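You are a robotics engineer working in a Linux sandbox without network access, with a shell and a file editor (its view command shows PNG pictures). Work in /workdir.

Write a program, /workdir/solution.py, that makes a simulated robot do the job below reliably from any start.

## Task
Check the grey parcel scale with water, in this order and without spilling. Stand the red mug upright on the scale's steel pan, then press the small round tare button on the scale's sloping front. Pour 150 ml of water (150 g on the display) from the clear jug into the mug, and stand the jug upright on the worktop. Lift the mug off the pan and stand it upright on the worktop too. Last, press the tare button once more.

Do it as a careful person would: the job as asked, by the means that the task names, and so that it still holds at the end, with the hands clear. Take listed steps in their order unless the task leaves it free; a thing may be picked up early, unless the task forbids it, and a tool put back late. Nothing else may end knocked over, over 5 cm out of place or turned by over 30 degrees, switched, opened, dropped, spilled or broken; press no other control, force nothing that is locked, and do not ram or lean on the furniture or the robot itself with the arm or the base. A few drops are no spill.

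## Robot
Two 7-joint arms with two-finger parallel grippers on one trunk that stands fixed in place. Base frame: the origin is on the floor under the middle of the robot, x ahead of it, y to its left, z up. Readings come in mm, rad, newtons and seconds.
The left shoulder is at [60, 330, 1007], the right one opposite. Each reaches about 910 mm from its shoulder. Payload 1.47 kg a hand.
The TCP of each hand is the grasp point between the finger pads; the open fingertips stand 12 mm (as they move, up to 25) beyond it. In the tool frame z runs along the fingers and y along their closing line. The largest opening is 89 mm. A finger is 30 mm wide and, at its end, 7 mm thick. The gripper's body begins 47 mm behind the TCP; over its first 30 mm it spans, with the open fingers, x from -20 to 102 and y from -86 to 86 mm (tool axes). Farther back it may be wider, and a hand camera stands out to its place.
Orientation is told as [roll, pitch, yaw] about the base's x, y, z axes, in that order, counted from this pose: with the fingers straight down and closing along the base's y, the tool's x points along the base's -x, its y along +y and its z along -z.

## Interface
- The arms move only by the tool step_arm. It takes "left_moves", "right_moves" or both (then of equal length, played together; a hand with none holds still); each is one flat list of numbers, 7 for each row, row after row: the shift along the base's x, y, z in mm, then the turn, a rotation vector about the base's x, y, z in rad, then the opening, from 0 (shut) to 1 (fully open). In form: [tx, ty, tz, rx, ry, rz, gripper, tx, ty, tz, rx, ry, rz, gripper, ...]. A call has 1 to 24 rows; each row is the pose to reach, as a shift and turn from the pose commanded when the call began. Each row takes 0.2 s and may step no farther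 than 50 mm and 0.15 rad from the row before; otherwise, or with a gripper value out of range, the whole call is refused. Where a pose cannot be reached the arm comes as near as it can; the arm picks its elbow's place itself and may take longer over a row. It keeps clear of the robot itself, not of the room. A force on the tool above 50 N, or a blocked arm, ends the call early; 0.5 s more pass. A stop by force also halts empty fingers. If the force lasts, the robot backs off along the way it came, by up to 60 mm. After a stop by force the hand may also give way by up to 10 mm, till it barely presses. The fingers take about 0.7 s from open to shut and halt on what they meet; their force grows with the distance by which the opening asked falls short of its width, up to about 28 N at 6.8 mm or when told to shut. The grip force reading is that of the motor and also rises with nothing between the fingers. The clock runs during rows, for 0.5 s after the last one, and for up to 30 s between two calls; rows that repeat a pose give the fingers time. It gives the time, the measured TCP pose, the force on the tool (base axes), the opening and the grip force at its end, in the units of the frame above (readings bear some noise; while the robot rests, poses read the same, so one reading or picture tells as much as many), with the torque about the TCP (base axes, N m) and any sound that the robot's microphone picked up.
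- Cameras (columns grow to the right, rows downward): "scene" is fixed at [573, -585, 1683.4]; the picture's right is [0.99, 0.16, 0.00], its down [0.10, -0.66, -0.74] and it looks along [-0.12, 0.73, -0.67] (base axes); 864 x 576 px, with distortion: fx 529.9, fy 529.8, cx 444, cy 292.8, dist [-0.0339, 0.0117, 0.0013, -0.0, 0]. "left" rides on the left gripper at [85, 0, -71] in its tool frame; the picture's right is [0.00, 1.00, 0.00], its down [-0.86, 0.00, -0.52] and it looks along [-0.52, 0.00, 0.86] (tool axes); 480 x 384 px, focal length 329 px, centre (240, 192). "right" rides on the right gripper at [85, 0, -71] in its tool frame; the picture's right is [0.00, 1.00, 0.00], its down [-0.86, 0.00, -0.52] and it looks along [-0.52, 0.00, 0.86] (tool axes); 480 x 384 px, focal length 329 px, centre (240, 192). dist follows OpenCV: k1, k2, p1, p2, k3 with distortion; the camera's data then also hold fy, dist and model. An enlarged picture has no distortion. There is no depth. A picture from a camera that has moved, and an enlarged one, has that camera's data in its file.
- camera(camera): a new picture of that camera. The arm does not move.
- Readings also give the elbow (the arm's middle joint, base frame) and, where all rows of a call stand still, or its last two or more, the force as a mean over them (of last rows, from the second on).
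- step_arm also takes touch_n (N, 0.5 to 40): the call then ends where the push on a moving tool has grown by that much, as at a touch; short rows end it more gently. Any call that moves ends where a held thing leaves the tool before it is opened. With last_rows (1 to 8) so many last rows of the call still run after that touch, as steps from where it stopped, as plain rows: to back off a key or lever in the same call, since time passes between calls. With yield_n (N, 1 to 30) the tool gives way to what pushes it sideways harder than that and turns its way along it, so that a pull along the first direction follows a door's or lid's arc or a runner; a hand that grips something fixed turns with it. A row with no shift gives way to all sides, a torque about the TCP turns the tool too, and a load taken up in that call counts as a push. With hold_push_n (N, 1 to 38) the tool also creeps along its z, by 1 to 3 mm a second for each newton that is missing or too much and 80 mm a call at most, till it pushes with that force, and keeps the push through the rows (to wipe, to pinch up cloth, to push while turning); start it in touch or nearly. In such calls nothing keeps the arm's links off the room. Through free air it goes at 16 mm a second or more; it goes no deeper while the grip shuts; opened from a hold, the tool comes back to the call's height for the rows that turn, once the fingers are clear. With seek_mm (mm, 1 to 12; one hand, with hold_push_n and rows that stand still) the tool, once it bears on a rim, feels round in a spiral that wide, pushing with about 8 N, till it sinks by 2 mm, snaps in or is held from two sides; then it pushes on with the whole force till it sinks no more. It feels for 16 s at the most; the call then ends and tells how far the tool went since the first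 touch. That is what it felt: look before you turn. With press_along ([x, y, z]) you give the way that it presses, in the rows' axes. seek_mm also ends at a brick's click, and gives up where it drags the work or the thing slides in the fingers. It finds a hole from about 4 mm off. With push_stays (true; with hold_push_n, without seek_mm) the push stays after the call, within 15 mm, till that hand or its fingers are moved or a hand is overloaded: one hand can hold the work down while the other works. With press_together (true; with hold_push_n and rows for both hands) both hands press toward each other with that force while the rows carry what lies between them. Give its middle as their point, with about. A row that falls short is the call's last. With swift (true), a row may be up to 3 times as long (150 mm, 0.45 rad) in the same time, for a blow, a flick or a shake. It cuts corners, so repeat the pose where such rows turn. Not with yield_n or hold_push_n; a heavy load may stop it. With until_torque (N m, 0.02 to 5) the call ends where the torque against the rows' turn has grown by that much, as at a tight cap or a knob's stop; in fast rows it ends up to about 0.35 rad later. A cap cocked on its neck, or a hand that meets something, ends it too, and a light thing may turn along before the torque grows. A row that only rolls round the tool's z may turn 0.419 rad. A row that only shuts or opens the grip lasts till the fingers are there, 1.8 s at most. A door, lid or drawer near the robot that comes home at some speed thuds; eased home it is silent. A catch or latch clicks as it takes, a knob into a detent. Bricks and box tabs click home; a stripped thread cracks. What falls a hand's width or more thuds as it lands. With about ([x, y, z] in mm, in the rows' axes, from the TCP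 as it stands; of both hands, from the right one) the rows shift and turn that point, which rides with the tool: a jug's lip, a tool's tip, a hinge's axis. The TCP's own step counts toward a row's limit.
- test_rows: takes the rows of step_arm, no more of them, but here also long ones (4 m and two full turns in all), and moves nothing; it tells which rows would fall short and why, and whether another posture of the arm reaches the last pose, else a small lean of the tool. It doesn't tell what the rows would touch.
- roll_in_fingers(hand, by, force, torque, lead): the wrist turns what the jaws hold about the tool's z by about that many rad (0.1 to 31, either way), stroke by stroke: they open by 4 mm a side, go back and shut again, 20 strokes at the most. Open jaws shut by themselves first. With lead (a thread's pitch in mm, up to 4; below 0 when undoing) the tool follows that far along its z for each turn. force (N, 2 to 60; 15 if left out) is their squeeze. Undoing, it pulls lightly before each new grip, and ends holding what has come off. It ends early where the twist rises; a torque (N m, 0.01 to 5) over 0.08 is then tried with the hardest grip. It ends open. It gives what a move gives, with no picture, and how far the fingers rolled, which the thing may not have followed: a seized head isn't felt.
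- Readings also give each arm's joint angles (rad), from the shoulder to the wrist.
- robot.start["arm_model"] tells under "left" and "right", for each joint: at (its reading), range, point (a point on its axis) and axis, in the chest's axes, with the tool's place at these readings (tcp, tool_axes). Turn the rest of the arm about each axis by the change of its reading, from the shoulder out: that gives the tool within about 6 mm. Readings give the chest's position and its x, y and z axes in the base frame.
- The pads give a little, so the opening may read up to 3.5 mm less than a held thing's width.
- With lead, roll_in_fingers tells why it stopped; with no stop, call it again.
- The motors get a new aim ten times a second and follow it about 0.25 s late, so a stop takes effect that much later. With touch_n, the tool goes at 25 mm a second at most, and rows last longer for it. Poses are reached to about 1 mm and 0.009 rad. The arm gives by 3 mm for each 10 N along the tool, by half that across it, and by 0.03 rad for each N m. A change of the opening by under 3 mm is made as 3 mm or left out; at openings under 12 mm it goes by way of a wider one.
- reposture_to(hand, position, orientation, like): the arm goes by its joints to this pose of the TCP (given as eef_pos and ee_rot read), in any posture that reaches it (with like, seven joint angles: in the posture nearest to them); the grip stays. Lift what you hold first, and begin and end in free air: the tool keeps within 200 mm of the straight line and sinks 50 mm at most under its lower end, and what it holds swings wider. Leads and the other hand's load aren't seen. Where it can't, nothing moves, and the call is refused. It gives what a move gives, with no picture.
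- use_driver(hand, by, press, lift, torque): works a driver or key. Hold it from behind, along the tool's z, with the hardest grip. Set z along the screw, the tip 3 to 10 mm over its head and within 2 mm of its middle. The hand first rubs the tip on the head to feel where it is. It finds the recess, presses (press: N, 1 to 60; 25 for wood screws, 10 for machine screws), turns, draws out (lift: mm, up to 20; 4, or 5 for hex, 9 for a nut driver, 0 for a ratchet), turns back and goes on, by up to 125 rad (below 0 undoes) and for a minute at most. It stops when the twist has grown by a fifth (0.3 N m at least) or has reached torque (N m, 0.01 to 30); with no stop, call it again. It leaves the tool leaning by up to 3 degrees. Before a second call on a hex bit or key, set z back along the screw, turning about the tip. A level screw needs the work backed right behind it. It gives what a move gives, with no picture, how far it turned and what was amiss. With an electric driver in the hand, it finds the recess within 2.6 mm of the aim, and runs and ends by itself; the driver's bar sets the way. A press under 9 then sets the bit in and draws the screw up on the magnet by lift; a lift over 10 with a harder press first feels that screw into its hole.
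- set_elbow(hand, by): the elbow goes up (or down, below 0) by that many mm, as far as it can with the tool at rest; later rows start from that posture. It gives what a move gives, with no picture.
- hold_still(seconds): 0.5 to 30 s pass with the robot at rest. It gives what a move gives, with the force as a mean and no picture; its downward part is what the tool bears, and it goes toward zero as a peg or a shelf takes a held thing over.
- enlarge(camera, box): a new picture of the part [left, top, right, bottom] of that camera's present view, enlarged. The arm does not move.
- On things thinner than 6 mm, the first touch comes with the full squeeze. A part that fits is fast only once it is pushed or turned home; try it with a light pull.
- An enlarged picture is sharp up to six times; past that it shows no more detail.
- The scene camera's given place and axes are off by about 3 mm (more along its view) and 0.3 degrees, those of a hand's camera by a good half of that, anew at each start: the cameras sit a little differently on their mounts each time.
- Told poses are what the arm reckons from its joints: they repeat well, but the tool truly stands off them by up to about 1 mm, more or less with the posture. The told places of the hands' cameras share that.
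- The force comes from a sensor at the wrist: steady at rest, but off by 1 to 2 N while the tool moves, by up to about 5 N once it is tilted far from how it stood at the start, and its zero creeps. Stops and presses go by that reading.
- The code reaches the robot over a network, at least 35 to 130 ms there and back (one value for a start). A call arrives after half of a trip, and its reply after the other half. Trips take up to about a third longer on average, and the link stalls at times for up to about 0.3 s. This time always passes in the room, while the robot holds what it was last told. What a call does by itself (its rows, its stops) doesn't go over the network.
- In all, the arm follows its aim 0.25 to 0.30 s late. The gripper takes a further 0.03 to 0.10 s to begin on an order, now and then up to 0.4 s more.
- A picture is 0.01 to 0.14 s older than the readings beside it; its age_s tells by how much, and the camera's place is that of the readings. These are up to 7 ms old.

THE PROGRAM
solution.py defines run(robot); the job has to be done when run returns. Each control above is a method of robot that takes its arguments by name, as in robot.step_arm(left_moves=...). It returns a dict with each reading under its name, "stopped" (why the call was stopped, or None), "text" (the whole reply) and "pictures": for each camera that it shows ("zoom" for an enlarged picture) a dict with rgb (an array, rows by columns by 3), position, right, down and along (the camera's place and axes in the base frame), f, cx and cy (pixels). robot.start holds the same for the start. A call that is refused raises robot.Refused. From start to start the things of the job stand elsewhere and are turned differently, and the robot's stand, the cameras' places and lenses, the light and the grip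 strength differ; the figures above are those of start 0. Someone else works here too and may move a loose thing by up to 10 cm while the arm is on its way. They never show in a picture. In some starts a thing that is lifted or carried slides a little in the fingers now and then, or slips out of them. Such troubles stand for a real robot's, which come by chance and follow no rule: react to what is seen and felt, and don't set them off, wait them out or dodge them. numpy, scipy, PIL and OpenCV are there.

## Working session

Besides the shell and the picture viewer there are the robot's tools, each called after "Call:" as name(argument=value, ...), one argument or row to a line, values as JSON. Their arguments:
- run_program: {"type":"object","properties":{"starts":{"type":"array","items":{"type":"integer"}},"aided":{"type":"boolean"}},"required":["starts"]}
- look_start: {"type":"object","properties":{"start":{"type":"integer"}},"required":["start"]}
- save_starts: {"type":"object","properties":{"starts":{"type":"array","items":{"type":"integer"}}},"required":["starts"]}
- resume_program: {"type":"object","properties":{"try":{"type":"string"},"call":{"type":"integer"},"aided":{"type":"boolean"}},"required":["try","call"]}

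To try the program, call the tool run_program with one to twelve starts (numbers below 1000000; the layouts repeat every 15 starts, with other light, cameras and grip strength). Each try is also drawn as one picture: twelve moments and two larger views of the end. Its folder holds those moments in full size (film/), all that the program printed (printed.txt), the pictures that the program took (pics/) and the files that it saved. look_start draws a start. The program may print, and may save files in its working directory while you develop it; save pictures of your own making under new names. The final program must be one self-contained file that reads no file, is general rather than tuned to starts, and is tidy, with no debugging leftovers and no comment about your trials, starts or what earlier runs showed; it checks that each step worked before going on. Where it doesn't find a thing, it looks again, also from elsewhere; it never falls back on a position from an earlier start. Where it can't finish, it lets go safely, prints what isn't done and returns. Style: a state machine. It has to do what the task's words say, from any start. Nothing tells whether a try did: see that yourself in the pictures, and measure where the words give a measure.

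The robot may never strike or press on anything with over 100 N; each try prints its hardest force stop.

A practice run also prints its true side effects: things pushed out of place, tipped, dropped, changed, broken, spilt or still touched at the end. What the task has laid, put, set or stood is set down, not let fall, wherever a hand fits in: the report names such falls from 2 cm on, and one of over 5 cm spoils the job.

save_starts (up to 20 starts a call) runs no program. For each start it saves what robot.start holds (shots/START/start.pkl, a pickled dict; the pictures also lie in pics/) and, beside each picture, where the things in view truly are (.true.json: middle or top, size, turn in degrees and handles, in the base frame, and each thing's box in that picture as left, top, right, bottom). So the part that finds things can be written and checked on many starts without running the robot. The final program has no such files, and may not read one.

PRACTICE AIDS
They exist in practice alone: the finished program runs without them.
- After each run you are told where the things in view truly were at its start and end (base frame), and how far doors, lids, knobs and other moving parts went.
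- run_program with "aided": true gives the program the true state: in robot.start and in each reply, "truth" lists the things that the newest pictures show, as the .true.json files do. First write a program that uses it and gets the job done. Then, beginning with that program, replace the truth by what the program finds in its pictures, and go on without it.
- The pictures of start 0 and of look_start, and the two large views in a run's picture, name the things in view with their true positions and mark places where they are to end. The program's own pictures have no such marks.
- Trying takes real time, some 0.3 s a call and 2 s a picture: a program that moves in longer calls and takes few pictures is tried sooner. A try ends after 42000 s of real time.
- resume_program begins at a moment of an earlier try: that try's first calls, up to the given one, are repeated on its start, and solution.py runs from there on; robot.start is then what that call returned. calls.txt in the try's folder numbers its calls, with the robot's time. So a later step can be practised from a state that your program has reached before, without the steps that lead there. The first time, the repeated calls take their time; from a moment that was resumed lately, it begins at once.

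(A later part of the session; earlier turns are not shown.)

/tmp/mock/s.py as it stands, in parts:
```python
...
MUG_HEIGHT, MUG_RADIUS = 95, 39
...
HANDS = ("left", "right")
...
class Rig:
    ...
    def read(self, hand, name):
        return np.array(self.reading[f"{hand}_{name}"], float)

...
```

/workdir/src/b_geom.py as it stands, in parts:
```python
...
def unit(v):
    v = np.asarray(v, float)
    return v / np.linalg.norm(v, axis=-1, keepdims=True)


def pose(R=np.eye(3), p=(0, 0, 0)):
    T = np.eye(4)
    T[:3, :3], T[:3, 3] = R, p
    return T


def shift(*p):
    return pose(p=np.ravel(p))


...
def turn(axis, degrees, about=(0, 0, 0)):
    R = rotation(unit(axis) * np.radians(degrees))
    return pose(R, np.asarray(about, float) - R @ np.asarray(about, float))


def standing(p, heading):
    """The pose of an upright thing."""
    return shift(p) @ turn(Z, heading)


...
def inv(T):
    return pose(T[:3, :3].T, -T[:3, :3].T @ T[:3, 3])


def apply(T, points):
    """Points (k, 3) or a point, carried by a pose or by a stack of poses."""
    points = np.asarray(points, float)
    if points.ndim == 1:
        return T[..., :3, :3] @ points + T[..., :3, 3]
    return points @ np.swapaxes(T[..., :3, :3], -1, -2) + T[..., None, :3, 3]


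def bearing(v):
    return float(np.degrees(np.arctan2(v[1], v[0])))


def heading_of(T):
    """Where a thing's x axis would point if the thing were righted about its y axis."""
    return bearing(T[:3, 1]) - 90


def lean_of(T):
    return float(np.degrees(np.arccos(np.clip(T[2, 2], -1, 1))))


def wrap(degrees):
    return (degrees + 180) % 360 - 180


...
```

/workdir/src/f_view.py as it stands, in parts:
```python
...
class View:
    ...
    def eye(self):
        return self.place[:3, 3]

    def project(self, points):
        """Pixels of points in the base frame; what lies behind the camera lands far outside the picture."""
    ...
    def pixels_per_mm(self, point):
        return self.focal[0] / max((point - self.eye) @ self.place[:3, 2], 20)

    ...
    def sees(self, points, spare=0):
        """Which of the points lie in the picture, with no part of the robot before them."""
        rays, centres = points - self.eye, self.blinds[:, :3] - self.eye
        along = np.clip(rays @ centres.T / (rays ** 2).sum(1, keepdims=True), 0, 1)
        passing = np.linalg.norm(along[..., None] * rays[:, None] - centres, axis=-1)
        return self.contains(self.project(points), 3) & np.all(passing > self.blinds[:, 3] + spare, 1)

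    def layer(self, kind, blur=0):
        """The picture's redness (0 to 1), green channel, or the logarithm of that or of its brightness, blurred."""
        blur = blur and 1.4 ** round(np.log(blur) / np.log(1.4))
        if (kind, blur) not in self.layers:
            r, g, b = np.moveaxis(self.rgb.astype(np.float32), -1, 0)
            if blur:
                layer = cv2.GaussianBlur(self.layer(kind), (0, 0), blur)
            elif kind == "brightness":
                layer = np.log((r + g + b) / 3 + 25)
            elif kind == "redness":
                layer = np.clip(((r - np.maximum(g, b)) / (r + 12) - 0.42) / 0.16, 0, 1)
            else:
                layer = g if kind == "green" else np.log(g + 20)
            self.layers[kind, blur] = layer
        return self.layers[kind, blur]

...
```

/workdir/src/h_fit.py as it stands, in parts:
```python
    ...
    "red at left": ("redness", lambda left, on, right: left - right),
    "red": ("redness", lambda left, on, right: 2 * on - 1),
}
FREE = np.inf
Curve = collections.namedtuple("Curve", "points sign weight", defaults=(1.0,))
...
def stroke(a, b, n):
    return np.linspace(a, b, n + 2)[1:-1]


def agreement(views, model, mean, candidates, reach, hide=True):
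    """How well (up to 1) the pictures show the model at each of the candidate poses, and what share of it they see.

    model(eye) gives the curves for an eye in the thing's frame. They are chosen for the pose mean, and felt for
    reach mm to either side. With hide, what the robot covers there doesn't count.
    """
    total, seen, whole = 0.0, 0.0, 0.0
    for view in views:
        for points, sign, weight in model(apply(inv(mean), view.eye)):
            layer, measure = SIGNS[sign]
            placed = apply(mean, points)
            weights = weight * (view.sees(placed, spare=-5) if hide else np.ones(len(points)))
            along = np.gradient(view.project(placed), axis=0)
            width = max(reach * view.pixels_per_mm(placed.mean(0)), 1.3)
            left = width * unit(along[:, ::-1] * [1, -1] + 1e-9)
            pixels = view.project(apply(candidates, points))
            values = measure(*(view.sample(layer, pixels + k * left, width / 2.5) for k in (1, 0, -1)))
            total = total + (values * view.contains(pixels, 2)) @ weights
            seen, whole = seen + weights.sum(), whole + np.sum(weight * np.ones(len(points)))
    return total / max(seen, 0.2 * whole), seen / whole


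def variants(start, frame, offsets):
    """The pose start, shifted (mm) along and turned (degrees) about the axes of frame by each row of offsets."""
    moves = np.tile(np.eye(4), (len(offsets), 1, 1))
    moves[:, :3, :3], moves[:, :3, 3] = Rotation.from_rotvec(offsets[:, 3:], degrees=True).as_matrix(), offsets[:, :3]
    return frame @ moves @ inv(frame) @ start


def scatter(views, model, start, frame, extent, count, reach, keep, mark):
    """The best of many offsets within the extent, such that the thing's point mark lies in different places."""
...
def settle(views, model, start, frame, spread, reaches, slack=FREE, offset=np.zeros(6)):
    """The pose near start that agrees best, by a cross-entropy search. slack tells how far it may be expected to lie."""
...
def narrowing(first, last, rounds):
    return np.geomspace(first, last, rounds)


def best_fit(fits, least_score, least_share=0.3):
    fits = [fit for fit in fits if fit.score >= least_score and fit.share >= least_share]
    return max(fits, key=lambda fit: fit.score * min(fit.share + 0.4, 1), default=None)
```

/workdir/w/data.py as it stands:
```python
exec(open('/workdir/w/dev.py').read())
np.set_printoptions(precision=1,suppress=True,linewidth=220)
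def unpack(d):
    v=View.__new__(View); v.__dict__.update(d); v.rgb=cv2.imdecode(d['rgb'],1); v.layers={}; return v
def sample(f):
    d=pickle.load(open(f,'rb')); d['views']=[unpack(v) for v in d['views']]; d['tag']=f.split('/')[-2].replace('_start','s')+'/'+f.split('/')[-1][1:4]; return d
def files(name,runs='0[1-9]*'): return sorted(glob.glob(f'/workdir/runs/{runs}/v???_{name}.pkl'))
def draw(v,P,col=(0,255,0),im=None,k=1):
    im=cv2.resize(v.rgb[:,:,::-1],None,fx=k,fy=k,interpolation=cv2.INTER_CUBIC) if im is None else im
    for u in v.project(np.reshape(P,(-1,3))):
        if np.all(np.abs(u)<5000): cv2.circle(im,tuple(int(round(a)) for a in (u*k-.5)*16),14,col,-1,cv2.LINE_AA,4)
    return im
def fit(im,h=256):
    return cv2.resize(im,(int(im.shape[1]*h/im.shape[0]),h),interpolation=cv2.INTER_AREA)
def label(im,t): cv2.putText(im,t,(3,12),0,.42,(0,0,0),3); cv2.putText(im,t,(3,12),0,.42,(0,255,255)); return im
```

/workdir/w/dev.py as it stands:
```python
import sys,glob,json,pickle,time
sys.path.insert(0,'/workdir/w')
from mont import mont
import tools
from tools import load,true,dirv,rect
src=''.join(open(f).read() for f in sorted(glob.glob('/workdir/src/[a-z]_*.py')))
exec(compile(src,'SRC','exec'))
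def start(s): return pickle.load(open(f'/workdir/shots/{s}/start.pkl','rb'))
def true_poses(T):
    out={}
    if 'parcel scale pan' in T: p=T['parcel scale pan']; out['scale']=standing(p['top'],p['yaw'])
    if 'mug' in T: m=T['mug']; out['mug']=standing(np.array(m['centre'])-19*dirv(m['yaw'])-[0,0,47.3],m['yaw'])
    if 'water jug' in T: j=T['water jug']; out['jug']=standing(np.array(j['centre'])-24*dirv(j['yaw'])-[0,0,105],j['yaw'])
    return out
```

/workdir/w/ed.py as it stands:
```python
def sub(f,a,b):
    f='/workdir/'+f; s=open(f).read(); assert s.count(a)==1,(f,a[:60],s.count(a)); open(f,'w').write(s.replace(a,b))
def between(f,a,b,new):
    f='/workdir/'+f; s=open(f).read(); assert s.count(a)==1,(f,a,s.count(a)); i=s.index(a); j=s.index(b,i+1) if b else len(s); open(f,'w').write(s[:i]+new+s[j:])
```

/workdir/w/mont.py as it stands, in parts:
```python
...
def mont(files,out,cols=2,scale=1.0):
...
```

View /workdir/w/a.png

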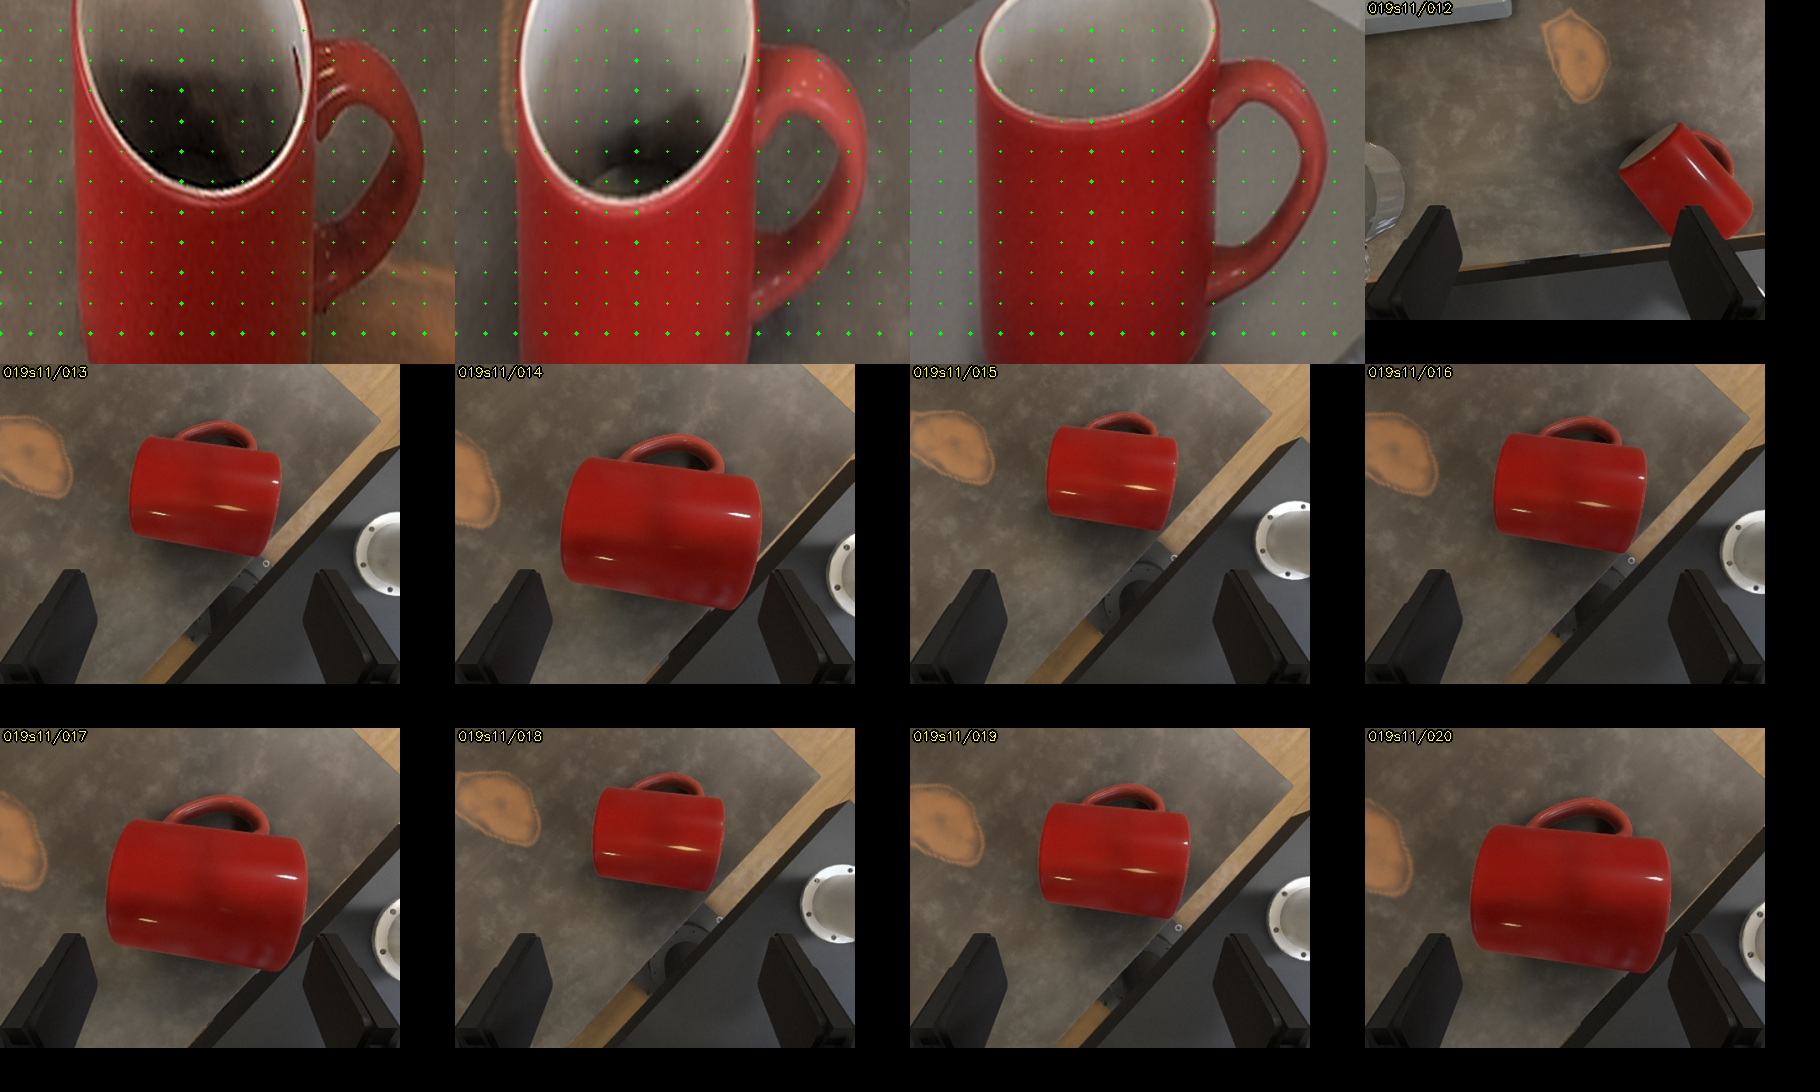

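```bash
cd /workdir && cat > src/j_mug.py <<'E'


# ---------------------------------------------------------------- finding the mug

MUG_HANDLE = np.array([[x, 0, z] for x, z in ((46, 78), (52, 83), (60, 82), (68, 75), (73, 62), (71, 47), (64, 33),
                                              (54, 23), (46, 18))], float)
MUG_MIDDLE = MUG_HEIGHT / 2 * Z
LYING = shift(0, 0, MUG_RADIUS) @ turn(Y, 90) @ shift(-MUG_MIDDLE)


def mug_body(eye):
    """The white mouth, and the outline of as much of the red wall as the eye sees."""
    curves, out = [], np.hypot(*eye[:2])
    mouth_seen = (eye[2] - MUG_HEIGHT) / np.linalg.norm(eye - MUG_HEIGHT * Z)
    if mouth_seen > 0.05:
        curves.append(Curve(circle(MOUTH_R, MUG_HEIGHT, 32), "white at left", min(mouth_seen / 0.3, 1)))
    if out > MUG_RADIUS:
        weight = min(3 * (out - MUG_RADIUS) / np.linalg.norm(eye - MUG_MIDDLE), 1)
        near, half = bearing(eye), np.degrees(np.arccos(MUG_RADIUS / out))
        sides = [apply(turn(Z, near + k * half), stroke([MUG_RADIUS, 0, a], [MUG_RADIUS, 0, b], 7))
                 for k, a, b in ((1, 0, MUG_HEIGHT), (-1, MUG_HEIGHT, 0))]
        foot = near + np.linspace(-0.8, 0.8, 9) * half if eye[2] > 0 else near + 180 + np.linspace(0.8, -0.8, 9) * half
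        ends = [arc(FOOT_R, FOOT_Z, foot), arc(MOUTH_R, MUG_HEIGHT, near + np.linspace(0.8, -0.8, 9) * half)]
        curves += [Curve(points, "red at left", weight) for points in sides + ends]
    return curves
MOUTH_R, FOOT_R, FOOT_Z = 38.0, 37.5, 3


def with_handle(view, body, guess, ground):
    """The mug turned about its axis till its handle lies on red; what the body hides or backs doesn't count."""
    turned = variants(body, body, np.outer(np.arange(0, 360, 4), [0, 0, 0, 0, 0, 1]))
    points = apply(turned, MUG_HANDLE)
    rays = points[..., None, :] + np.linspace(-130, 130, 27)[:, None] * unit(points - view.eye)[..., None, :]
    rays = apply(inv(body), rays.reshape(-1, 3)).reshape(rays.shape)
    in_body = (np.hypot(rays[..., 0], rays[..., 1]) < MUG_RADIUS + 3) & (np.abs(rays[..., 2] - MUG_MIDDLE[2]) < 50)
    counted = ~in_body.any(-1) & view.sees(points.reshape(-1, 3), spare=-8).reshape(points.shape[:2])
    red = view.sample("redness", view.project(points), 1.5 * view.pixels_per_mm(body[:3, 3]))
    score = (counted * (red - 0.25)).mean(1) - (points[..., 2].min(1) < ground)
    if guess is not None:
        score += 0.02 * turned[:, :3, 0] @ guess[:3, 0]
    score = (np.roll(score, 1) + score + np.roll(score, -1)) / 3
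    return turned[score.argmax()], score.max()


def red_patches(view):
    """For the largest red patches: the ray through the middle, and the distance at which the mug would be so large."""
    red = cv2.morphologyEx((view.layer("redness") > 0.5).astype(np.uint8), cv2.MORPH_CLOSE, np.ones((5, 5)))
    hulls = [cv2.convexHull(c) for c in cv2.findContours(red, cv2.RETR_EXTERNAL, cv2.CHAIN_APPROX_SIMPLE)[0]]
    for hull in sorted(hulls, key=cv2.contourArea, reverse=True)[:4]:
        if cv2.contourArea(hull) > 150:
            ray = view.ray(cv2.minAreaRect(hull)[0])
            yield ray, view.focal[0] * np.sqrt(8500 / cv2.contourArea(hull)) / (ray @ view.place[:3, 2]) ** 1.5


def fit_mug(view, start, slack):
    """The mug's body near the pose start, on the same ground within about slack mm."""
    frame, lying = shift(apply(start, MUG_MIDDLE)), lean_of(start) > 45
    offset = scatter([view], mug_body, start, frame, [50, 50, 0, 0, 0, 15 * lying], 600, 7, 1, MUG_MIDDLE)[0]
    return settle([view], mug_body, start, frame, [4, 4, slack, 0, 0, 8 * lying], narrowing(6, 1.5, 10),
                  [FREE, FREE, slack, 1, 1, FREE], offset)


def find_mug(view, grounds, guess=None):
    """The pose of the mug, or None. grounds tells the height of the ground under a point, for each kind of ground."""
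    fits = []
    patches = list(red_patches(view))
    if grounds is None:
        for ray, distance in patches:
            for k in (0.9, 1, 1.1):
                fits.append(fit_mug(view, shift(view.eye + k * distance * ray - MUG_MIDDLE), 25))
    else:
        starts = [] if guess is None else [guess]
        for (ray, _), ground in itertools.product(patches, grounds):
            starts.append(shift(view.eye + ray * (ground + 60 - view.eye[2]) / min(ray[2], -0.1) - 60 * Z))
        fits = [fit_mug(view, start, 4) for start in starts]
    best = best_fit(fits, 0, 0)
    return best and best._replace(pose=with_handle(view, best.pose, guess, best.pose[2, 3])[0])
E
python3 - <<'E'
import sys; sys.path.insert(0,'/workdir/w')
from ed import *
between('src/b_geom.py','def circle(',None,'''def arc(radius, height, degrees):
    a = np.radians(degrees)
    return np.column_stack([radius * np.cos(a), radius * np.sin(a), np.full(len(a), height)])


def circle(radius, height, n):
    return arc(radius, height, np.arange(n) * 360 / n)


''')
E
cat > w/t_fm.py <<'E'
exec(open('/workdir/w/data.py').read())
for a in sys.argv[1:]: exec(a)
rng=np.random.default_rng(1); out=[]
for f in files('find_mug'):
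    d=sample(f); v=d['views'][0]; T=d['truth']; fr=d['fresh'].get('mug')
    if fr is None or fr.get('tilt',0)>5: continue
    g=standing(T[:3,3]+[*rng.uniform(-40,40,2),0],heading_of(T)+rng.uniform(-10,10))
    first=d['args'][0] is None
    t=time.time(); r=find_mug(v,None if first else (910,1015),None if first else g); t=time.time()-t
    if r is None: print(d['tag'],v.camera,'None'); continue
    e=r.pose[:3,3]-T[:3,3]; out.append((2 if first else v.camera=='scene',*e,wrap(heading_of(r.pose)-heading_of(T)),r.score*10,t))
    if np.linalg.norm(e)>(14 if v.camera=='scene' else 5) or abs(out[-1][4])>15 or r.score<.5: print(d['tag'],v.camera,e,'%.1f'%out[-1][4],'score %.2f share %.2f  %.2fs'%(r.score,r.share,t))
out=np.array(out)
for k in (0,1,2): o=out[out[:,0]==k][:,1:]; print(len(o),'median',np.median(o,0),'abs 90%',np.percentile(np.abs(o),90,0))
E
OMP_NUM_THREADS=1 timeout 500 python3 w/t_fm.py
```

```text
016s0/001 scene [ -0.8  89.  -98.2] 32.0 score 0.37 share 1.00  0.14s
016s0/010 left [ 48.3  19.2 100.4] 0.0 score 0.36 share 0.23  0.24sTraceback (most recent call last):
  File "/workdir/w/t_fm.py", line 9, in <module>
    t=time.time(); r=find_mug(v,None if first else (910,1015),None if first else g); t=time.time()-t
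                     ~~~~~~~~^^^^^^^^^^^^^^^^^^^^^^^^^^^^^^^^^^^^^^^^^^^^^^^^^^^^^^
  File "SRC", line 1073, in find_mug
  File "SRC", line 1056, in fit_mug
  File "SRC", line 938, in scatter
  File "SRC", line 924, in agreement
ZeroDivisionError: float division by zero
```

```bash
cd /workdir && python3 - <<'E'
import sys; sys.path.insert(0,'/workdir/w')
from ed import *
sub('src/h_fit.py','total, seen, whole = 0.0, 0.0, 0.0','total, seen, whole = np.zeros(len(candidates)), 0.0, 1e-6')
E
OMP_NUM_THREADS=1 timeout 500 python3 w/t_fm.py
```

```text
016s0/001 scene [ -0.8  89.  -98.2] 32.0 score 0.37 share 1.00  0.15s
016s0/010 left [ 48.3  19.2 100.4] 0.0 score 0.36 share 0.23  0.25s
016s0/011 left [64.2 30.3 -0.7] 28.0 score 0.33 share 0.53  0.14s
016s0/012 left [-49.4 -41.1  -3. ] 25.6 score 0.24 share 0.89  0.11s
016s0/016 scene [ 6.3 15.   2.9] 2.0 score 0.73 share 0.89  0.13s
016s0/021 scene [ 8.3 20.9  0.1] 29.4 score 0.20 share 1.00  0.07s
016s0/026 scene [ 6.1 13.9  3.5] 2.0 score 0.71 share 1.00  0.13s
016s0/027 left [-11.4 -62.6   0.3] -2.0 score 0.15 share 1.00  0.10s
016s0/028 left [ 41.1 -50.7   1. ] 38.0 score 0.31 share 0.85  0.16s
016s0/029 left [ 40.8 -49.6   0.5] 6.0 score 0.16 share 0.59  0.12s
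016s13/001 scene [  18.   280.8 -649.4] 127.0 score 0.20 share 1.00  0.12s
016s13/008 left [-1.6  3.3  3. ] -1.0 score 0.49 share 1.00  0.21s
016s13/011 left [ 9.3 41.2  6.4] 7.0 score 0.23 share 0.66  0.09s
016s13/012 left [-30.9 -60.5  -4.8] 162.0 score 0.22 share 0.91  0.14s
016s13/027 left [  6.3 -58.9  -2.5] -70.0 score 0.21 share 1.00  0.10s
016s13/028 left [31.9 55.1 -1.8] 34.0 score 0.24 share 0.86  0.08s
016s14/001 scene [-13.5   8.8 -13.8] 1.0 score 0.61 share 1.00  0.13s
016s14/005 right [-2.5 -0.5  5.1] 1.0 score 0.86 share 1.00  0.15s
016s14/008 left [-4.8 -0.3  3. ] 1.9 score 0.62 share 1.00  0.10s
016s14/012 left [-35.9 -60.6  -3.8] 110.0 score 0.24 share 0.91  0.13s
016s14/016 left [-3.4 -3.8  1.7] -2.0 score 0.75 share 0.66  0.10s
016s14/027 left [ -30.1   66.6 -105.2] -50.0 score 0.14 share 1.00  0.10s
016s14/028 left [ 41.8 -45.3  -0.4] -110.0 score 0.21 share 0.86  0.10s
016s14/029 left [ 72.3 -24.4  -2.6] -15.6 score 0.30 share 0.51  0.12s
016s3/001 scene [ -1.4  16.5 -23. ] -2.0 score 0.60 share 1.00  0.13s
016s3/010 left [ 65.6  -9.1 104.7] 10.0 score 0.39 share 0.12  0.23s
016s3/011 left [-0.6 -2.9 -4.5] 0.4 score 0.74 share 0.76  0.09s
016s3/012 left [-29.9 -48.5  -0.8] 20.0 score 0.18 share 1.00  0.15s
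016s3/016 scene [ -54.3 -111.     0.2] -172.0 score 0.31 share 0.56  0.12s
016s3/027 left [-58.4   8.6  -1.5] -40.3 score 0.16 share 0.98  0.13s
016s3/028 left [-163.5    1.  -102.4] -4.0 score 0.13 share 0.80  0.16s
016s3/029 left [ -80.5   22.3 -107. ] 168.0 score 0.18 share 0.89  0.12s
016s6/001 scene [-233.    58.  -395.7] 164.0 score 0.19 share 1.00  0.13s
016s6/010 left [-2.3 16.6 96.9] -4.0 score 0.26 share 0.36  0.25s
016s6/011 scene [ 8.   5.7 -1.1] 16.8 score 0.62 share 0.91  0.12s
016s6/012 left [  6.8 -58.9   0.3] 42.0 score 0.19 share 1.00  0.15s
016s6/016 scene [ 7.   5.  -0.2] 162.0 score 0.64 share 1.00  0.18s
016s6/028 left [-56.2 -39.9   1.3] -66.2 score 0.22 share 0.88  0.10s
016s6/029 left [ 20.9 -54.2   2.7] 94.0 score 0.33 share 0.93  0.15s
016s6/030 scene [ 7.2  5.1 -0.9] 166.0 score 0.52 share 0.87  0.12s
016s8/001 scene [  26.8  183.6 -292.7] 90.0 score 0.21 share 1.00  0.13s
016s8/005 right [-0.5 -4.   5.2] -1.3 score 0.84 share 1.00  0.09s
016s8/010 left [ 52.4 -48.8 100. ] -2.0 score 0.60 share 0.16  0.18s
016s8/012 left [-28.4  33.9 107.1] 6.0 score 0.13 share 0.93  0.10s
016s8/013 left [ 17.2  42.3 109.2] 18.0 score 0.41 share 0.44  0.15s
016s8/014 left [-50.9 -13.3   2.1] -42.0 score 0.23 share 1.00  0.24s
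016s8/016 left [-66.9 -26.3  -1.4] -132.0 score 0.23 share 0.87  0.15s
016s8/035 left [-30.1 -61.9   3.3] 70.0 score 0.26 share 1.00  0.10s
016s8/036 left [-30.6 -62.    2.3] 70.0 score 0.27 share 1.00  0.10s
016s8/037 left [ 26.7 -76.4  -1.4] 30.0 score 0.18 share 1.00  0.11s
016s8/038 left [14.7 56.3 -2.7] 117.1 score 0.26 share 0.88  0.11s
016s8/040 left [-12.2 -58.8   2.5] 64.0 score 0.23 share 1.00  0.10s
016s8/041 left [-13.8 -57.6   5.3] 64.0 score 0.22 share 1.00  0.10s
016s8/042 left [ 14.1 -57.9   1. ] -12.0 score 0.25 share 0.90  0.10s
016s8/044 left [-12.3 -57.6   0.7] 64.0 score 0.26 share 1.00  0.11s
016s8/045 left [-15.7 -59.    3.8] 64.0 score 0.24 share 1.00  0.11s
016s8/046 left [ 14.2 -57.8   2.2] -12.0 score 0.23 share 0.90  0.12s
016s8/048 left [-11.9 -58.5   0.9] 64.0 score 0.22 share 1.00  0.10s
016s8/049 left [-15.8 -58.8   3.1] 64.0 score 0.24 share 1.00  0.10s
016s8/050 left [ 15.  -57.    0.5] -12.0 score 0.25 share 0.93  0.10s
019s1/001 scene [  18.   134.1 -173.7] -113.0 score 0.30 share 1.00  0.13s
019s1/005 right [-103.4   -1.9  101.1] 67.0 score 0.22 share 0.89  0.15s
019s1/012 left [-40.6 -35.    1.9] 94.8 score 0.16 share 0.96  0.09s
019s1/046 left [-52.6   2.3   2. ] 13.0 score 0.19 share 1.00  0.09s
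019s1/047 left [ 38.5 -53.   -2.1] 117.0 score 0.32 share 0.90  0.21s
019s10/001 scene [ -51.3  272.9 -547.5] 75.0 score 0.22 share 1.00  0.12s
019s10/012 left [ 26.5 -63.3  -0.6] -2.0 score 0.20 share 1.00  0.11s
019s10/053 left [-56.2 -34.8  -1.5] -103.3 score 0.19 share 0.90  0.11s
019s10/054 left [ 16.8 -57.2   3.1] -45.6 score 0.29 share 0.93  0.11s
019s10/055 left [ 29.9 -58.8  -1.7] -10.0 score 0.23 share 0.64  0.32s
019s11/001 scene [-11.5 -32.6 -53.9] -4.0 score 0.48 share 1.00  0.13s
019s12/001 scene [   0.9  189.5 -405.7] -145.0 score 0.24 share 1.00  0.12s
019s12/012 left [ -66.8   37.3 -105.2] -56.0 score 0.18 share 1.00  0.15s
019s12/021 scene [ 3.  -0.4  1.6] 123.7 score 0.20 share 1.00  0.08s
019s12/058 left [-80.3  46.6  -7.6] -116.0 score 0.24 share 0.56  0.15s
019s12/059 left [ 7.4 62.1 -4.1] -16.0 score 0.23 share 0.78  0.22s
019s12/060 left [-32.1  96.5   5.8] 155.0 score 0.25 share 0.84  0.17s
019s12/061 left [-80.4  46.3  -6. ] -121.0 score 0.27 share 0.59  0.15s
019s12/062 left [-78.4  -4.2  -2.4] -9.0 score 0.31 share 0.48  0.23s
019s12/063 scene [2.3 1.3 1.1] 20.3 score 0.56 share 0.87  0.13s
019s12/064 left [-3.7  3.4  2.3] 0.0 score 0.82 share 1.00  0.24s
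019s2/001 scene [-53.4  33.7 -67.6] -5.0 score 0.52 share 1.00  0.24s
019s2/005 right [-1.7 -4.9  1.3] -0.0 score 0.78 share 1.00  0.11s
019s2/012 left [-26.  -41.6   2.8] 5.0 score 0.17 share 0.73  0.22s
019s2/014 left [ -49.9   47.9 -107.7] -128.0 score 0.23 share 1.00  0.14s
019s2/018 scene [-14.3   1.   -0.4] 4.0 score 0.67 share 1.00  0.13s
019s2/023 scene [-14.1   0.7  -0.1] 4.0 score 0.65 share 1.00  0.13s
019s2/054 scene [-14.4   0.9  -0. ] 0.0 score 0.68 share 1.00  0.13s
019s2/055 left [-69.9  43.1   0.7] -96.0 score 0.37 share 0.69  0.15s
019s2/056 left [ -73.8   -8.9 -105.4] -56.0 score 0.28 share 0.83  0.16s
019s2/057 scene [-15.2   2.   -1.8] 0.5 score 0.65 share 0.89  0.12s
019s5/008 left [-0.8  5.2  0.4] 2.0 score 0.60 share 0.78  0.10s
019s5/012 left [-72.7  -8.8   2.9] 125.0 score 0.25 share 0.87  0.15s
019s5/052 left [-72.7  -8.5   3.6] 125.0 score 0.25 share 0.87  0.16s
019s5/053 left [ 36.1 -47.4   1.5] -35.9 score 0.18 share 1.00  0.16s
127 median [-0.6 -1.3  1.   0.3  6.   0.1] abs 90% [ 66.1  58.9  43.3 106.    9.6   0.2]
68 median [4.  3.1 0.1 0.  7.6 0.1] abs 90% [10.5  7.7  1.9  8.5  8.5  0.2]
12 median [  -1.1   73.5 -136.    -0.5    3.4    0.1] abs 90% [ 53.2 264.5 533.4 143.2   6.1   0.2]
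```

```bash
cd /workdir && python3 - <<'E'
import sys; sys.path.insert(0,'/workdir/w')
from ed import *
sub('src/h_fit.py','''    "red": ("redness", lambda left, on, right: 2 * on - 1),
''','''    "red rim at right": ("warmth", lambda left, on, right: np.tanh((np.maximum(on, right) - left - 0.02) / 0.12)),
''')
sub('src/f_view.py','''            elif kind == "redness":''','''            elif kind == "warmth":
                layer = (r - g) / (r + g + 30)
            elif kind == "redness":''')
sub('src/j_mug.py','''        curves.append(Curve(circle(MOUTH_R, MUG_HEIGHT, 32), "white at left", min(mouth_seen / 0.3, 1)))
''','''        curves += [Curve(circle(MOUTH_R, MUG_HEIGHT, 28), sign, weight * min(mouth_seen / 0.3, 1))
                   for sign, weight in (("red rim at right", W1), ("white at left", W2))]
''')
sub('src/j_mug.py','MOUTH_R, FOOT_R, FOOT_Z = 38.0, 37.5, 3','MOUTH_R, FOOT_R, FOOT_Z, W1, W2 = 38.0, 37.5, 3, 1, 0.4')
between('src/j_mug.py','def red_patches',None,'''def red_patches(view):
    """The rays through the middles of the largest red patches."""
    red = cv2.morphologyEx((view.layer("redness") > 0.5).astype(np.uint8), cv2.MORPH_CLOSE, np.ones((5, 5)))
    hulls = [cv2.convexHull(c) for c in cv2.findContours(red, cv2.RETR_EXTERNAL, cv2.CHAIN_APPROX_SIMPLE)[0]]
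    hulls = sorted((hull for hull in hulls if cv2.contourArea(hull) > 100), key=cv2.contourArea)
    return [view.ray(cv2.minAreaRect(hull)[0]) for hull in hulls[-4:]]


def fit_mug(view, start, slack):
    """The mug's body near the pose start, on the same ground within about slack mm."""
    frame, lying = shift(apply(start, MUG_MIDDLE)), lean_of(start) > 45
    offset = scatter([view], mug_body, start, frame, [50, 50, 0, 0, 0, 15 * lying], 900, 5, 1, MUG_MIDDLE)[0]
    return settle([view], mug_body, start, frame, [4, 4, slack, 0, 0, 8 * lying], narrowing(5, 1.5, 10),
                  [FREE, FREE, slack, 1, 1, FREE], offset)


def find_mug(view, grounds, slack=4, guess=None):
    """The pose of the mug on one of the grounds (heights, known within slack mm), or None."""
    starts = [] if guess is None else [guess]
    for ray, ground in itertools.product(red_patches(view), grounds):
        starts.append(shift(view.eye + ray * (ground + 60 - view.eye[2]) / min(ray[2], -0.1) - 60 * Z))
    best = best_fit([fit_mug(view, start, slack) for start in starts], 0, 0.3)
    return best and best._replace(pose=with_handle(view, best.pose, guess, best.pose[2, 3])[0])
''')
sub('w/t_fm.py','find_mug(v,None if first else (910,1015),None if first else g)','find_mug(v,np.arange(640,1100,60),25) if first else find_mug(v,(910,1015),4,g)')
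E
OMP_NUM_THREADS=1 timeout 500 python3 w/t_fm.py
```

```text
016s0/009 left [ 3.5 -3.6 -0.8] 0.1 score 0.91 share 1.00  0.16s
016s0/016 scene [ 6.3 15.8  2. ] 2.0 score 0.63 share 0.90  0.17s
016s0/021 scene [ 8.  20.3  0.2] 29.4 score 0.13 share 1.00  0.08s
016s0/026 scene [ 6.3 17.9  0.6] 2.5 score 0.61 share 1.00  0.16s
016s13/008 left [-1.2  3.8  0.7] -0.6 score 0.40 share 1.00  0.28s
016s3/016 scene [-2.7  3.5 -0.2] 5.2 score 0.44 share 0.53  0.16s
016s6/011 scene [ 7.6  5.8 -1.4] 16.0 score 0.60 share 0.88  0.15s
016s6/016 scene [ 6.5  5.4 -1.2] 162.0 score 0.61 share 1.00  0.23s
016s6/030 scene [ 6.9  5.1 -1.1] 166.0 score 0.49 share 0.87  0.16s
019s11/001 scene [ 7.4 10.8 12. ] 0.0 score 0.59 share 1.00  0.43s
019s12/009 left [-1.8  5.   1.2] 0.1 score 0.93 share 1.00  0.14s
019s12/010 left [-0.8  5.1 -0.2] 3.1 score 0.93 share 1.00  0.28s
019s12/012 left [-1.5  5.2 -0.5] 0.0 score 0.89 share 1.00  0.17s
019s12/021 scene [2.9 1.7 0. ] 119.7 score 0.16 share 1.00  0.09s
019s12/058 left [-2.9  5.5  1.8] 0.0 score 0.68 share 1.00  0.25s
019s12/059 left [-1.9  5.3 -0.4] 0.0 score 0.82 share 1.00  0.26s
019s12/060 left [-2.2  5.8  1.3] -1.0 score 0.60 share 1.00  0.26s
019s12/061 left [-2.4  5.4  1.5] -1.0 score 0.68 share 1.00  0.23s
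019s12/062 left [-1.4  4.8 -1.1] -0.3 score 0.83 share 1.00  0.25s
019s12/063 scene [1.9 1.7 0.5] 20.3 score 0.46 share 0.88  0.16s
019s2/001 scene [-19.2   6.2 -11.4] -1.0 score 0.58 share 1.00  0.80s
019s2/018 scene [-14.9   1.4  -0.8] 1.1 score 0.59 share 1.00  0.16s
019s2/023 scene [-14.6   0.9  -0.4] 4.0 score 0.58 share 1.00  0.16s
019s2/054 scene [-14.8   1.4  -0.6] 2.3 score 0.59 share 1.00  0.16s
019s2/057 scene [-15.    1.   -0.8] 4.0 score 0.55 share 0.90  0.15s
019s5/008 left [-0.6  5.7 -0.2] -1.4 score 0.46 share 0.79  0.13s
019s5/054 scene [ 3.9  6.1 -0.7] -3.3 score 0.47 share 0.78  0.24s
127 median [-0.1 -0.2  0.5  0.   8.   0.2] abs 90% [2.4 3.5 2.6 2.8 9.1 0.3]
68 median [ 3.9  3.6 -0.9  0.3  7.   0.2] abs 90% [9.  8.  1.9 4.3 8.2 0.2]
12 median [ 4.   4.   2.7 -1.   6.7  0.4] abs 90% [ 7.4  6.4 11.3  2.9  6.9  0.8]
```

```bash
cd /workdir && cat > /tmp/p.py <<'E'
exec(open('/workdir/w/data.py').read())
ims=[]
for tag in '016_start0/021 019_start12/021 016_start13/008 016_start3/016 016_start6/016 016_start6/030 019_start12/063 019_start5/008 019_start12/010 019_start12/060 016_start0/026 016_start6/011'.split():
    r,n=tag.split('/'); d=sample(f'runs/{r}/v{n}_find_mug.pkl'); v=d['views'][0]; T=d['truth']
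    fi=find_mug(v,(910,1015),4,T); k=384/v.size[1]
    im=draw(v,apply(fi.pose,np.vstack([c.points for c in mug_body(apply(inv(fi.pose),v.eye))]+[MUG_HANDLE])),k=k)
    ims.append(label(im,d['tag']+' %.2f'%fi.score))
mont(ims,'w/a.png',4,.9)
E
timeout 100 python3 /tmp/p.py | cut -c1-220
```

```text
(no output)
```

View /workdir/w/a.png

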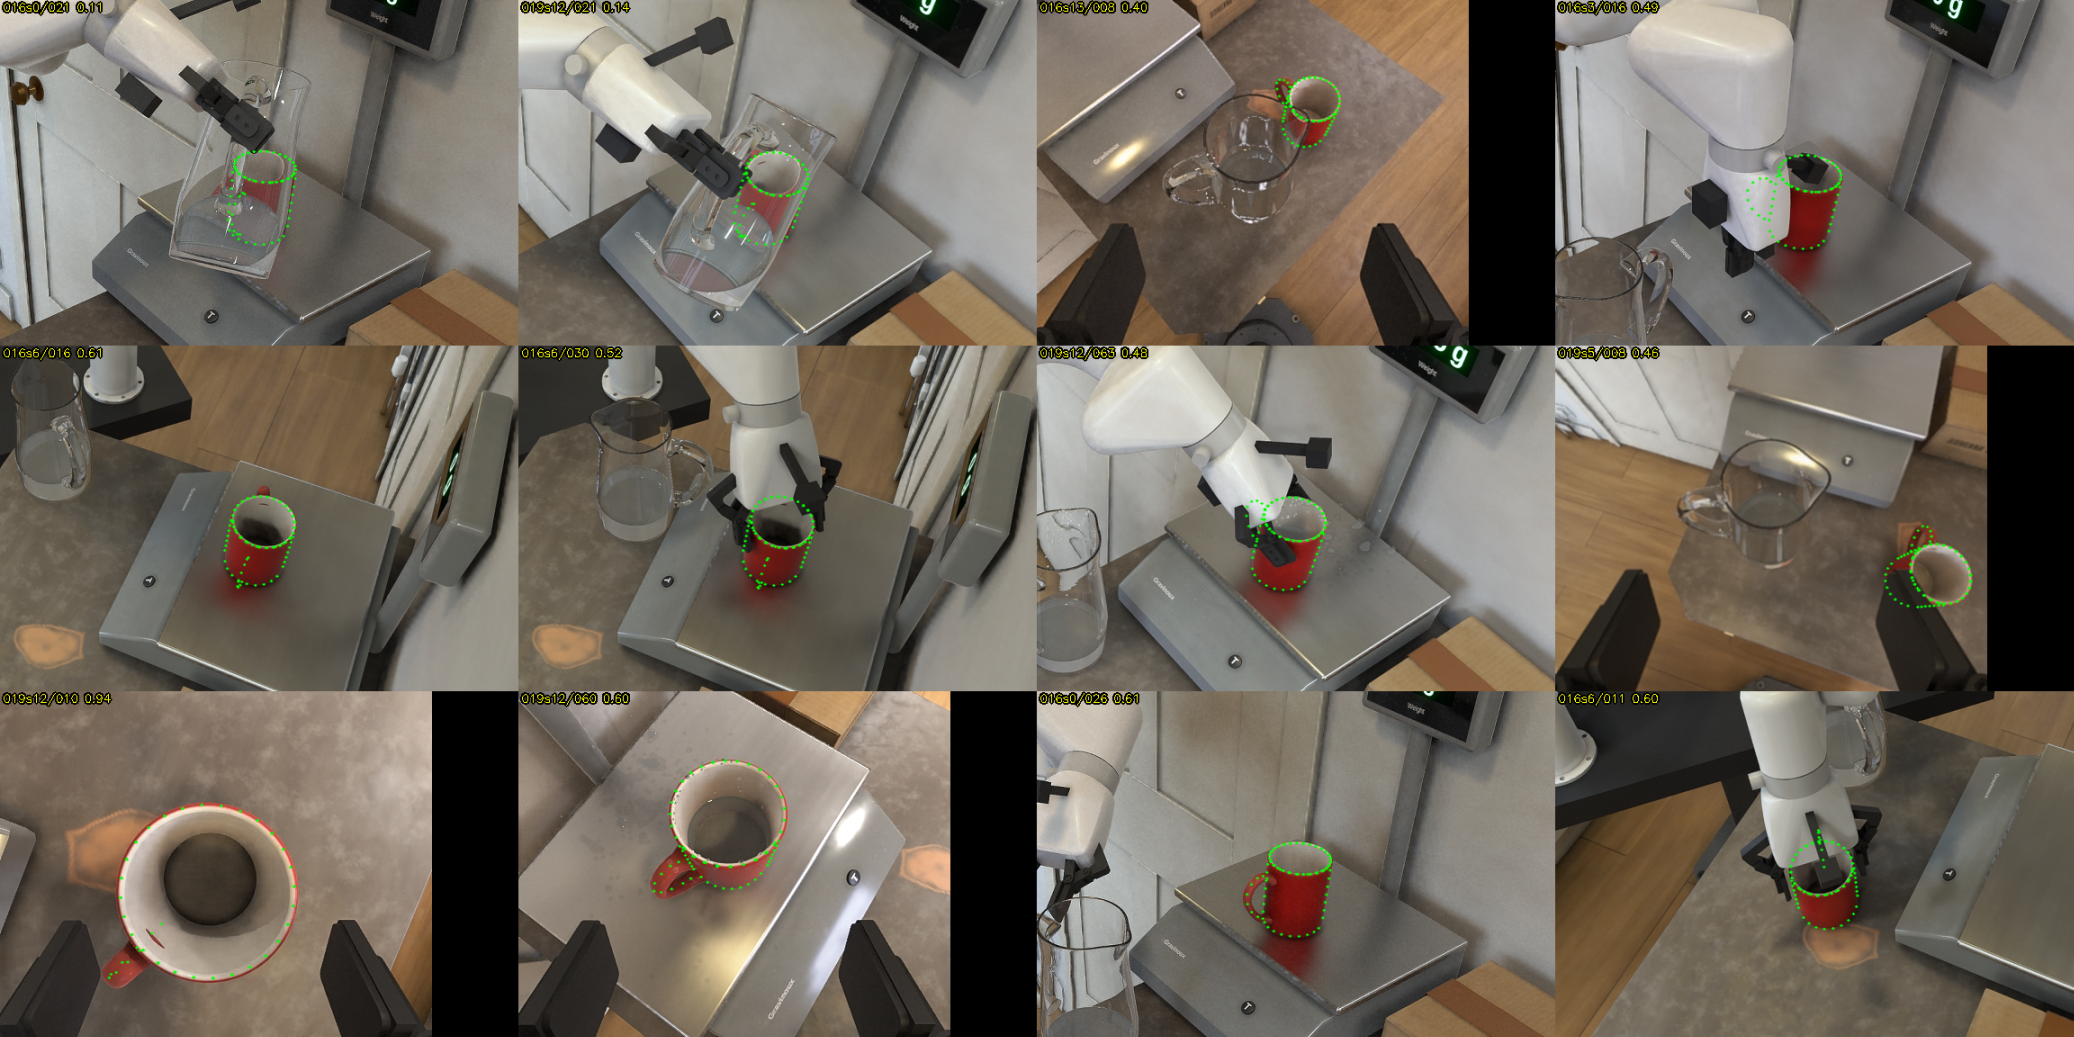

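```bash
cd /workdir && cat > /tmp/p.py <<'E'
exec(open('/workdir/w/data.py').read())
S=list(range(15))+list(range(105,145))
ims=[]; G=[]
for s in S:
    st=start(s)
    for h in HANDS: p=st['pictures'][h]; G.append(p['rgb']); 
    if s<3: print({k:v for k,v in p.items() if k!='rgb'})
med=np.median(np.array(G),0).astype(np.uint8)
big=lambda im: cv2.resize(np.clip((im[230:,:,::-1]/255.)**.6*255,0,255).astype(np.uint8),None,fx=2,fy=2,interpolation=cv2.INTER_CUBIC)
mont([big(med)]+[big(G[i]) for i in (0,3,8,24,25,31,40)],'w/a.png',2)
E
timeout 100 python3 /tmp/p.py | cut -c1-420
```

```text
{'position': array([ 299.6,  -72.1, 1286.9]), 'right': array([-0.,  1.,  0.]), 'down': array([0.9, 0. , 0.5]), 'along': array([ 0.5,  0. , -0.9]), 'f': 329.1, 'cx': 240.0, 'cy': 192.0, 'age_s': 0.047}
{'position': array([ 222.9,  -87.8, 1339.3]), 'right': array([0., 1., 0.]), 'down': array([ 0.9, -0. ,  0.5]), 'along': array([ 0.5, -0. , -0.9]), 'f': 329.1, 'cx': 240.0, 'cy': 192.0, 'age_s': 0.045}
{'position': array([ 291.5, -110.3, 1309.9]), 'right': array([-0.,  1., -0.]), 'down': array([0.9, 0. , 0.5]), 'along': array([ 0.5, -0. , -0.9]), 'f': 329.1, 'cx': 240.0, 'cy': 192.0, 'age_s': 0.083}
```

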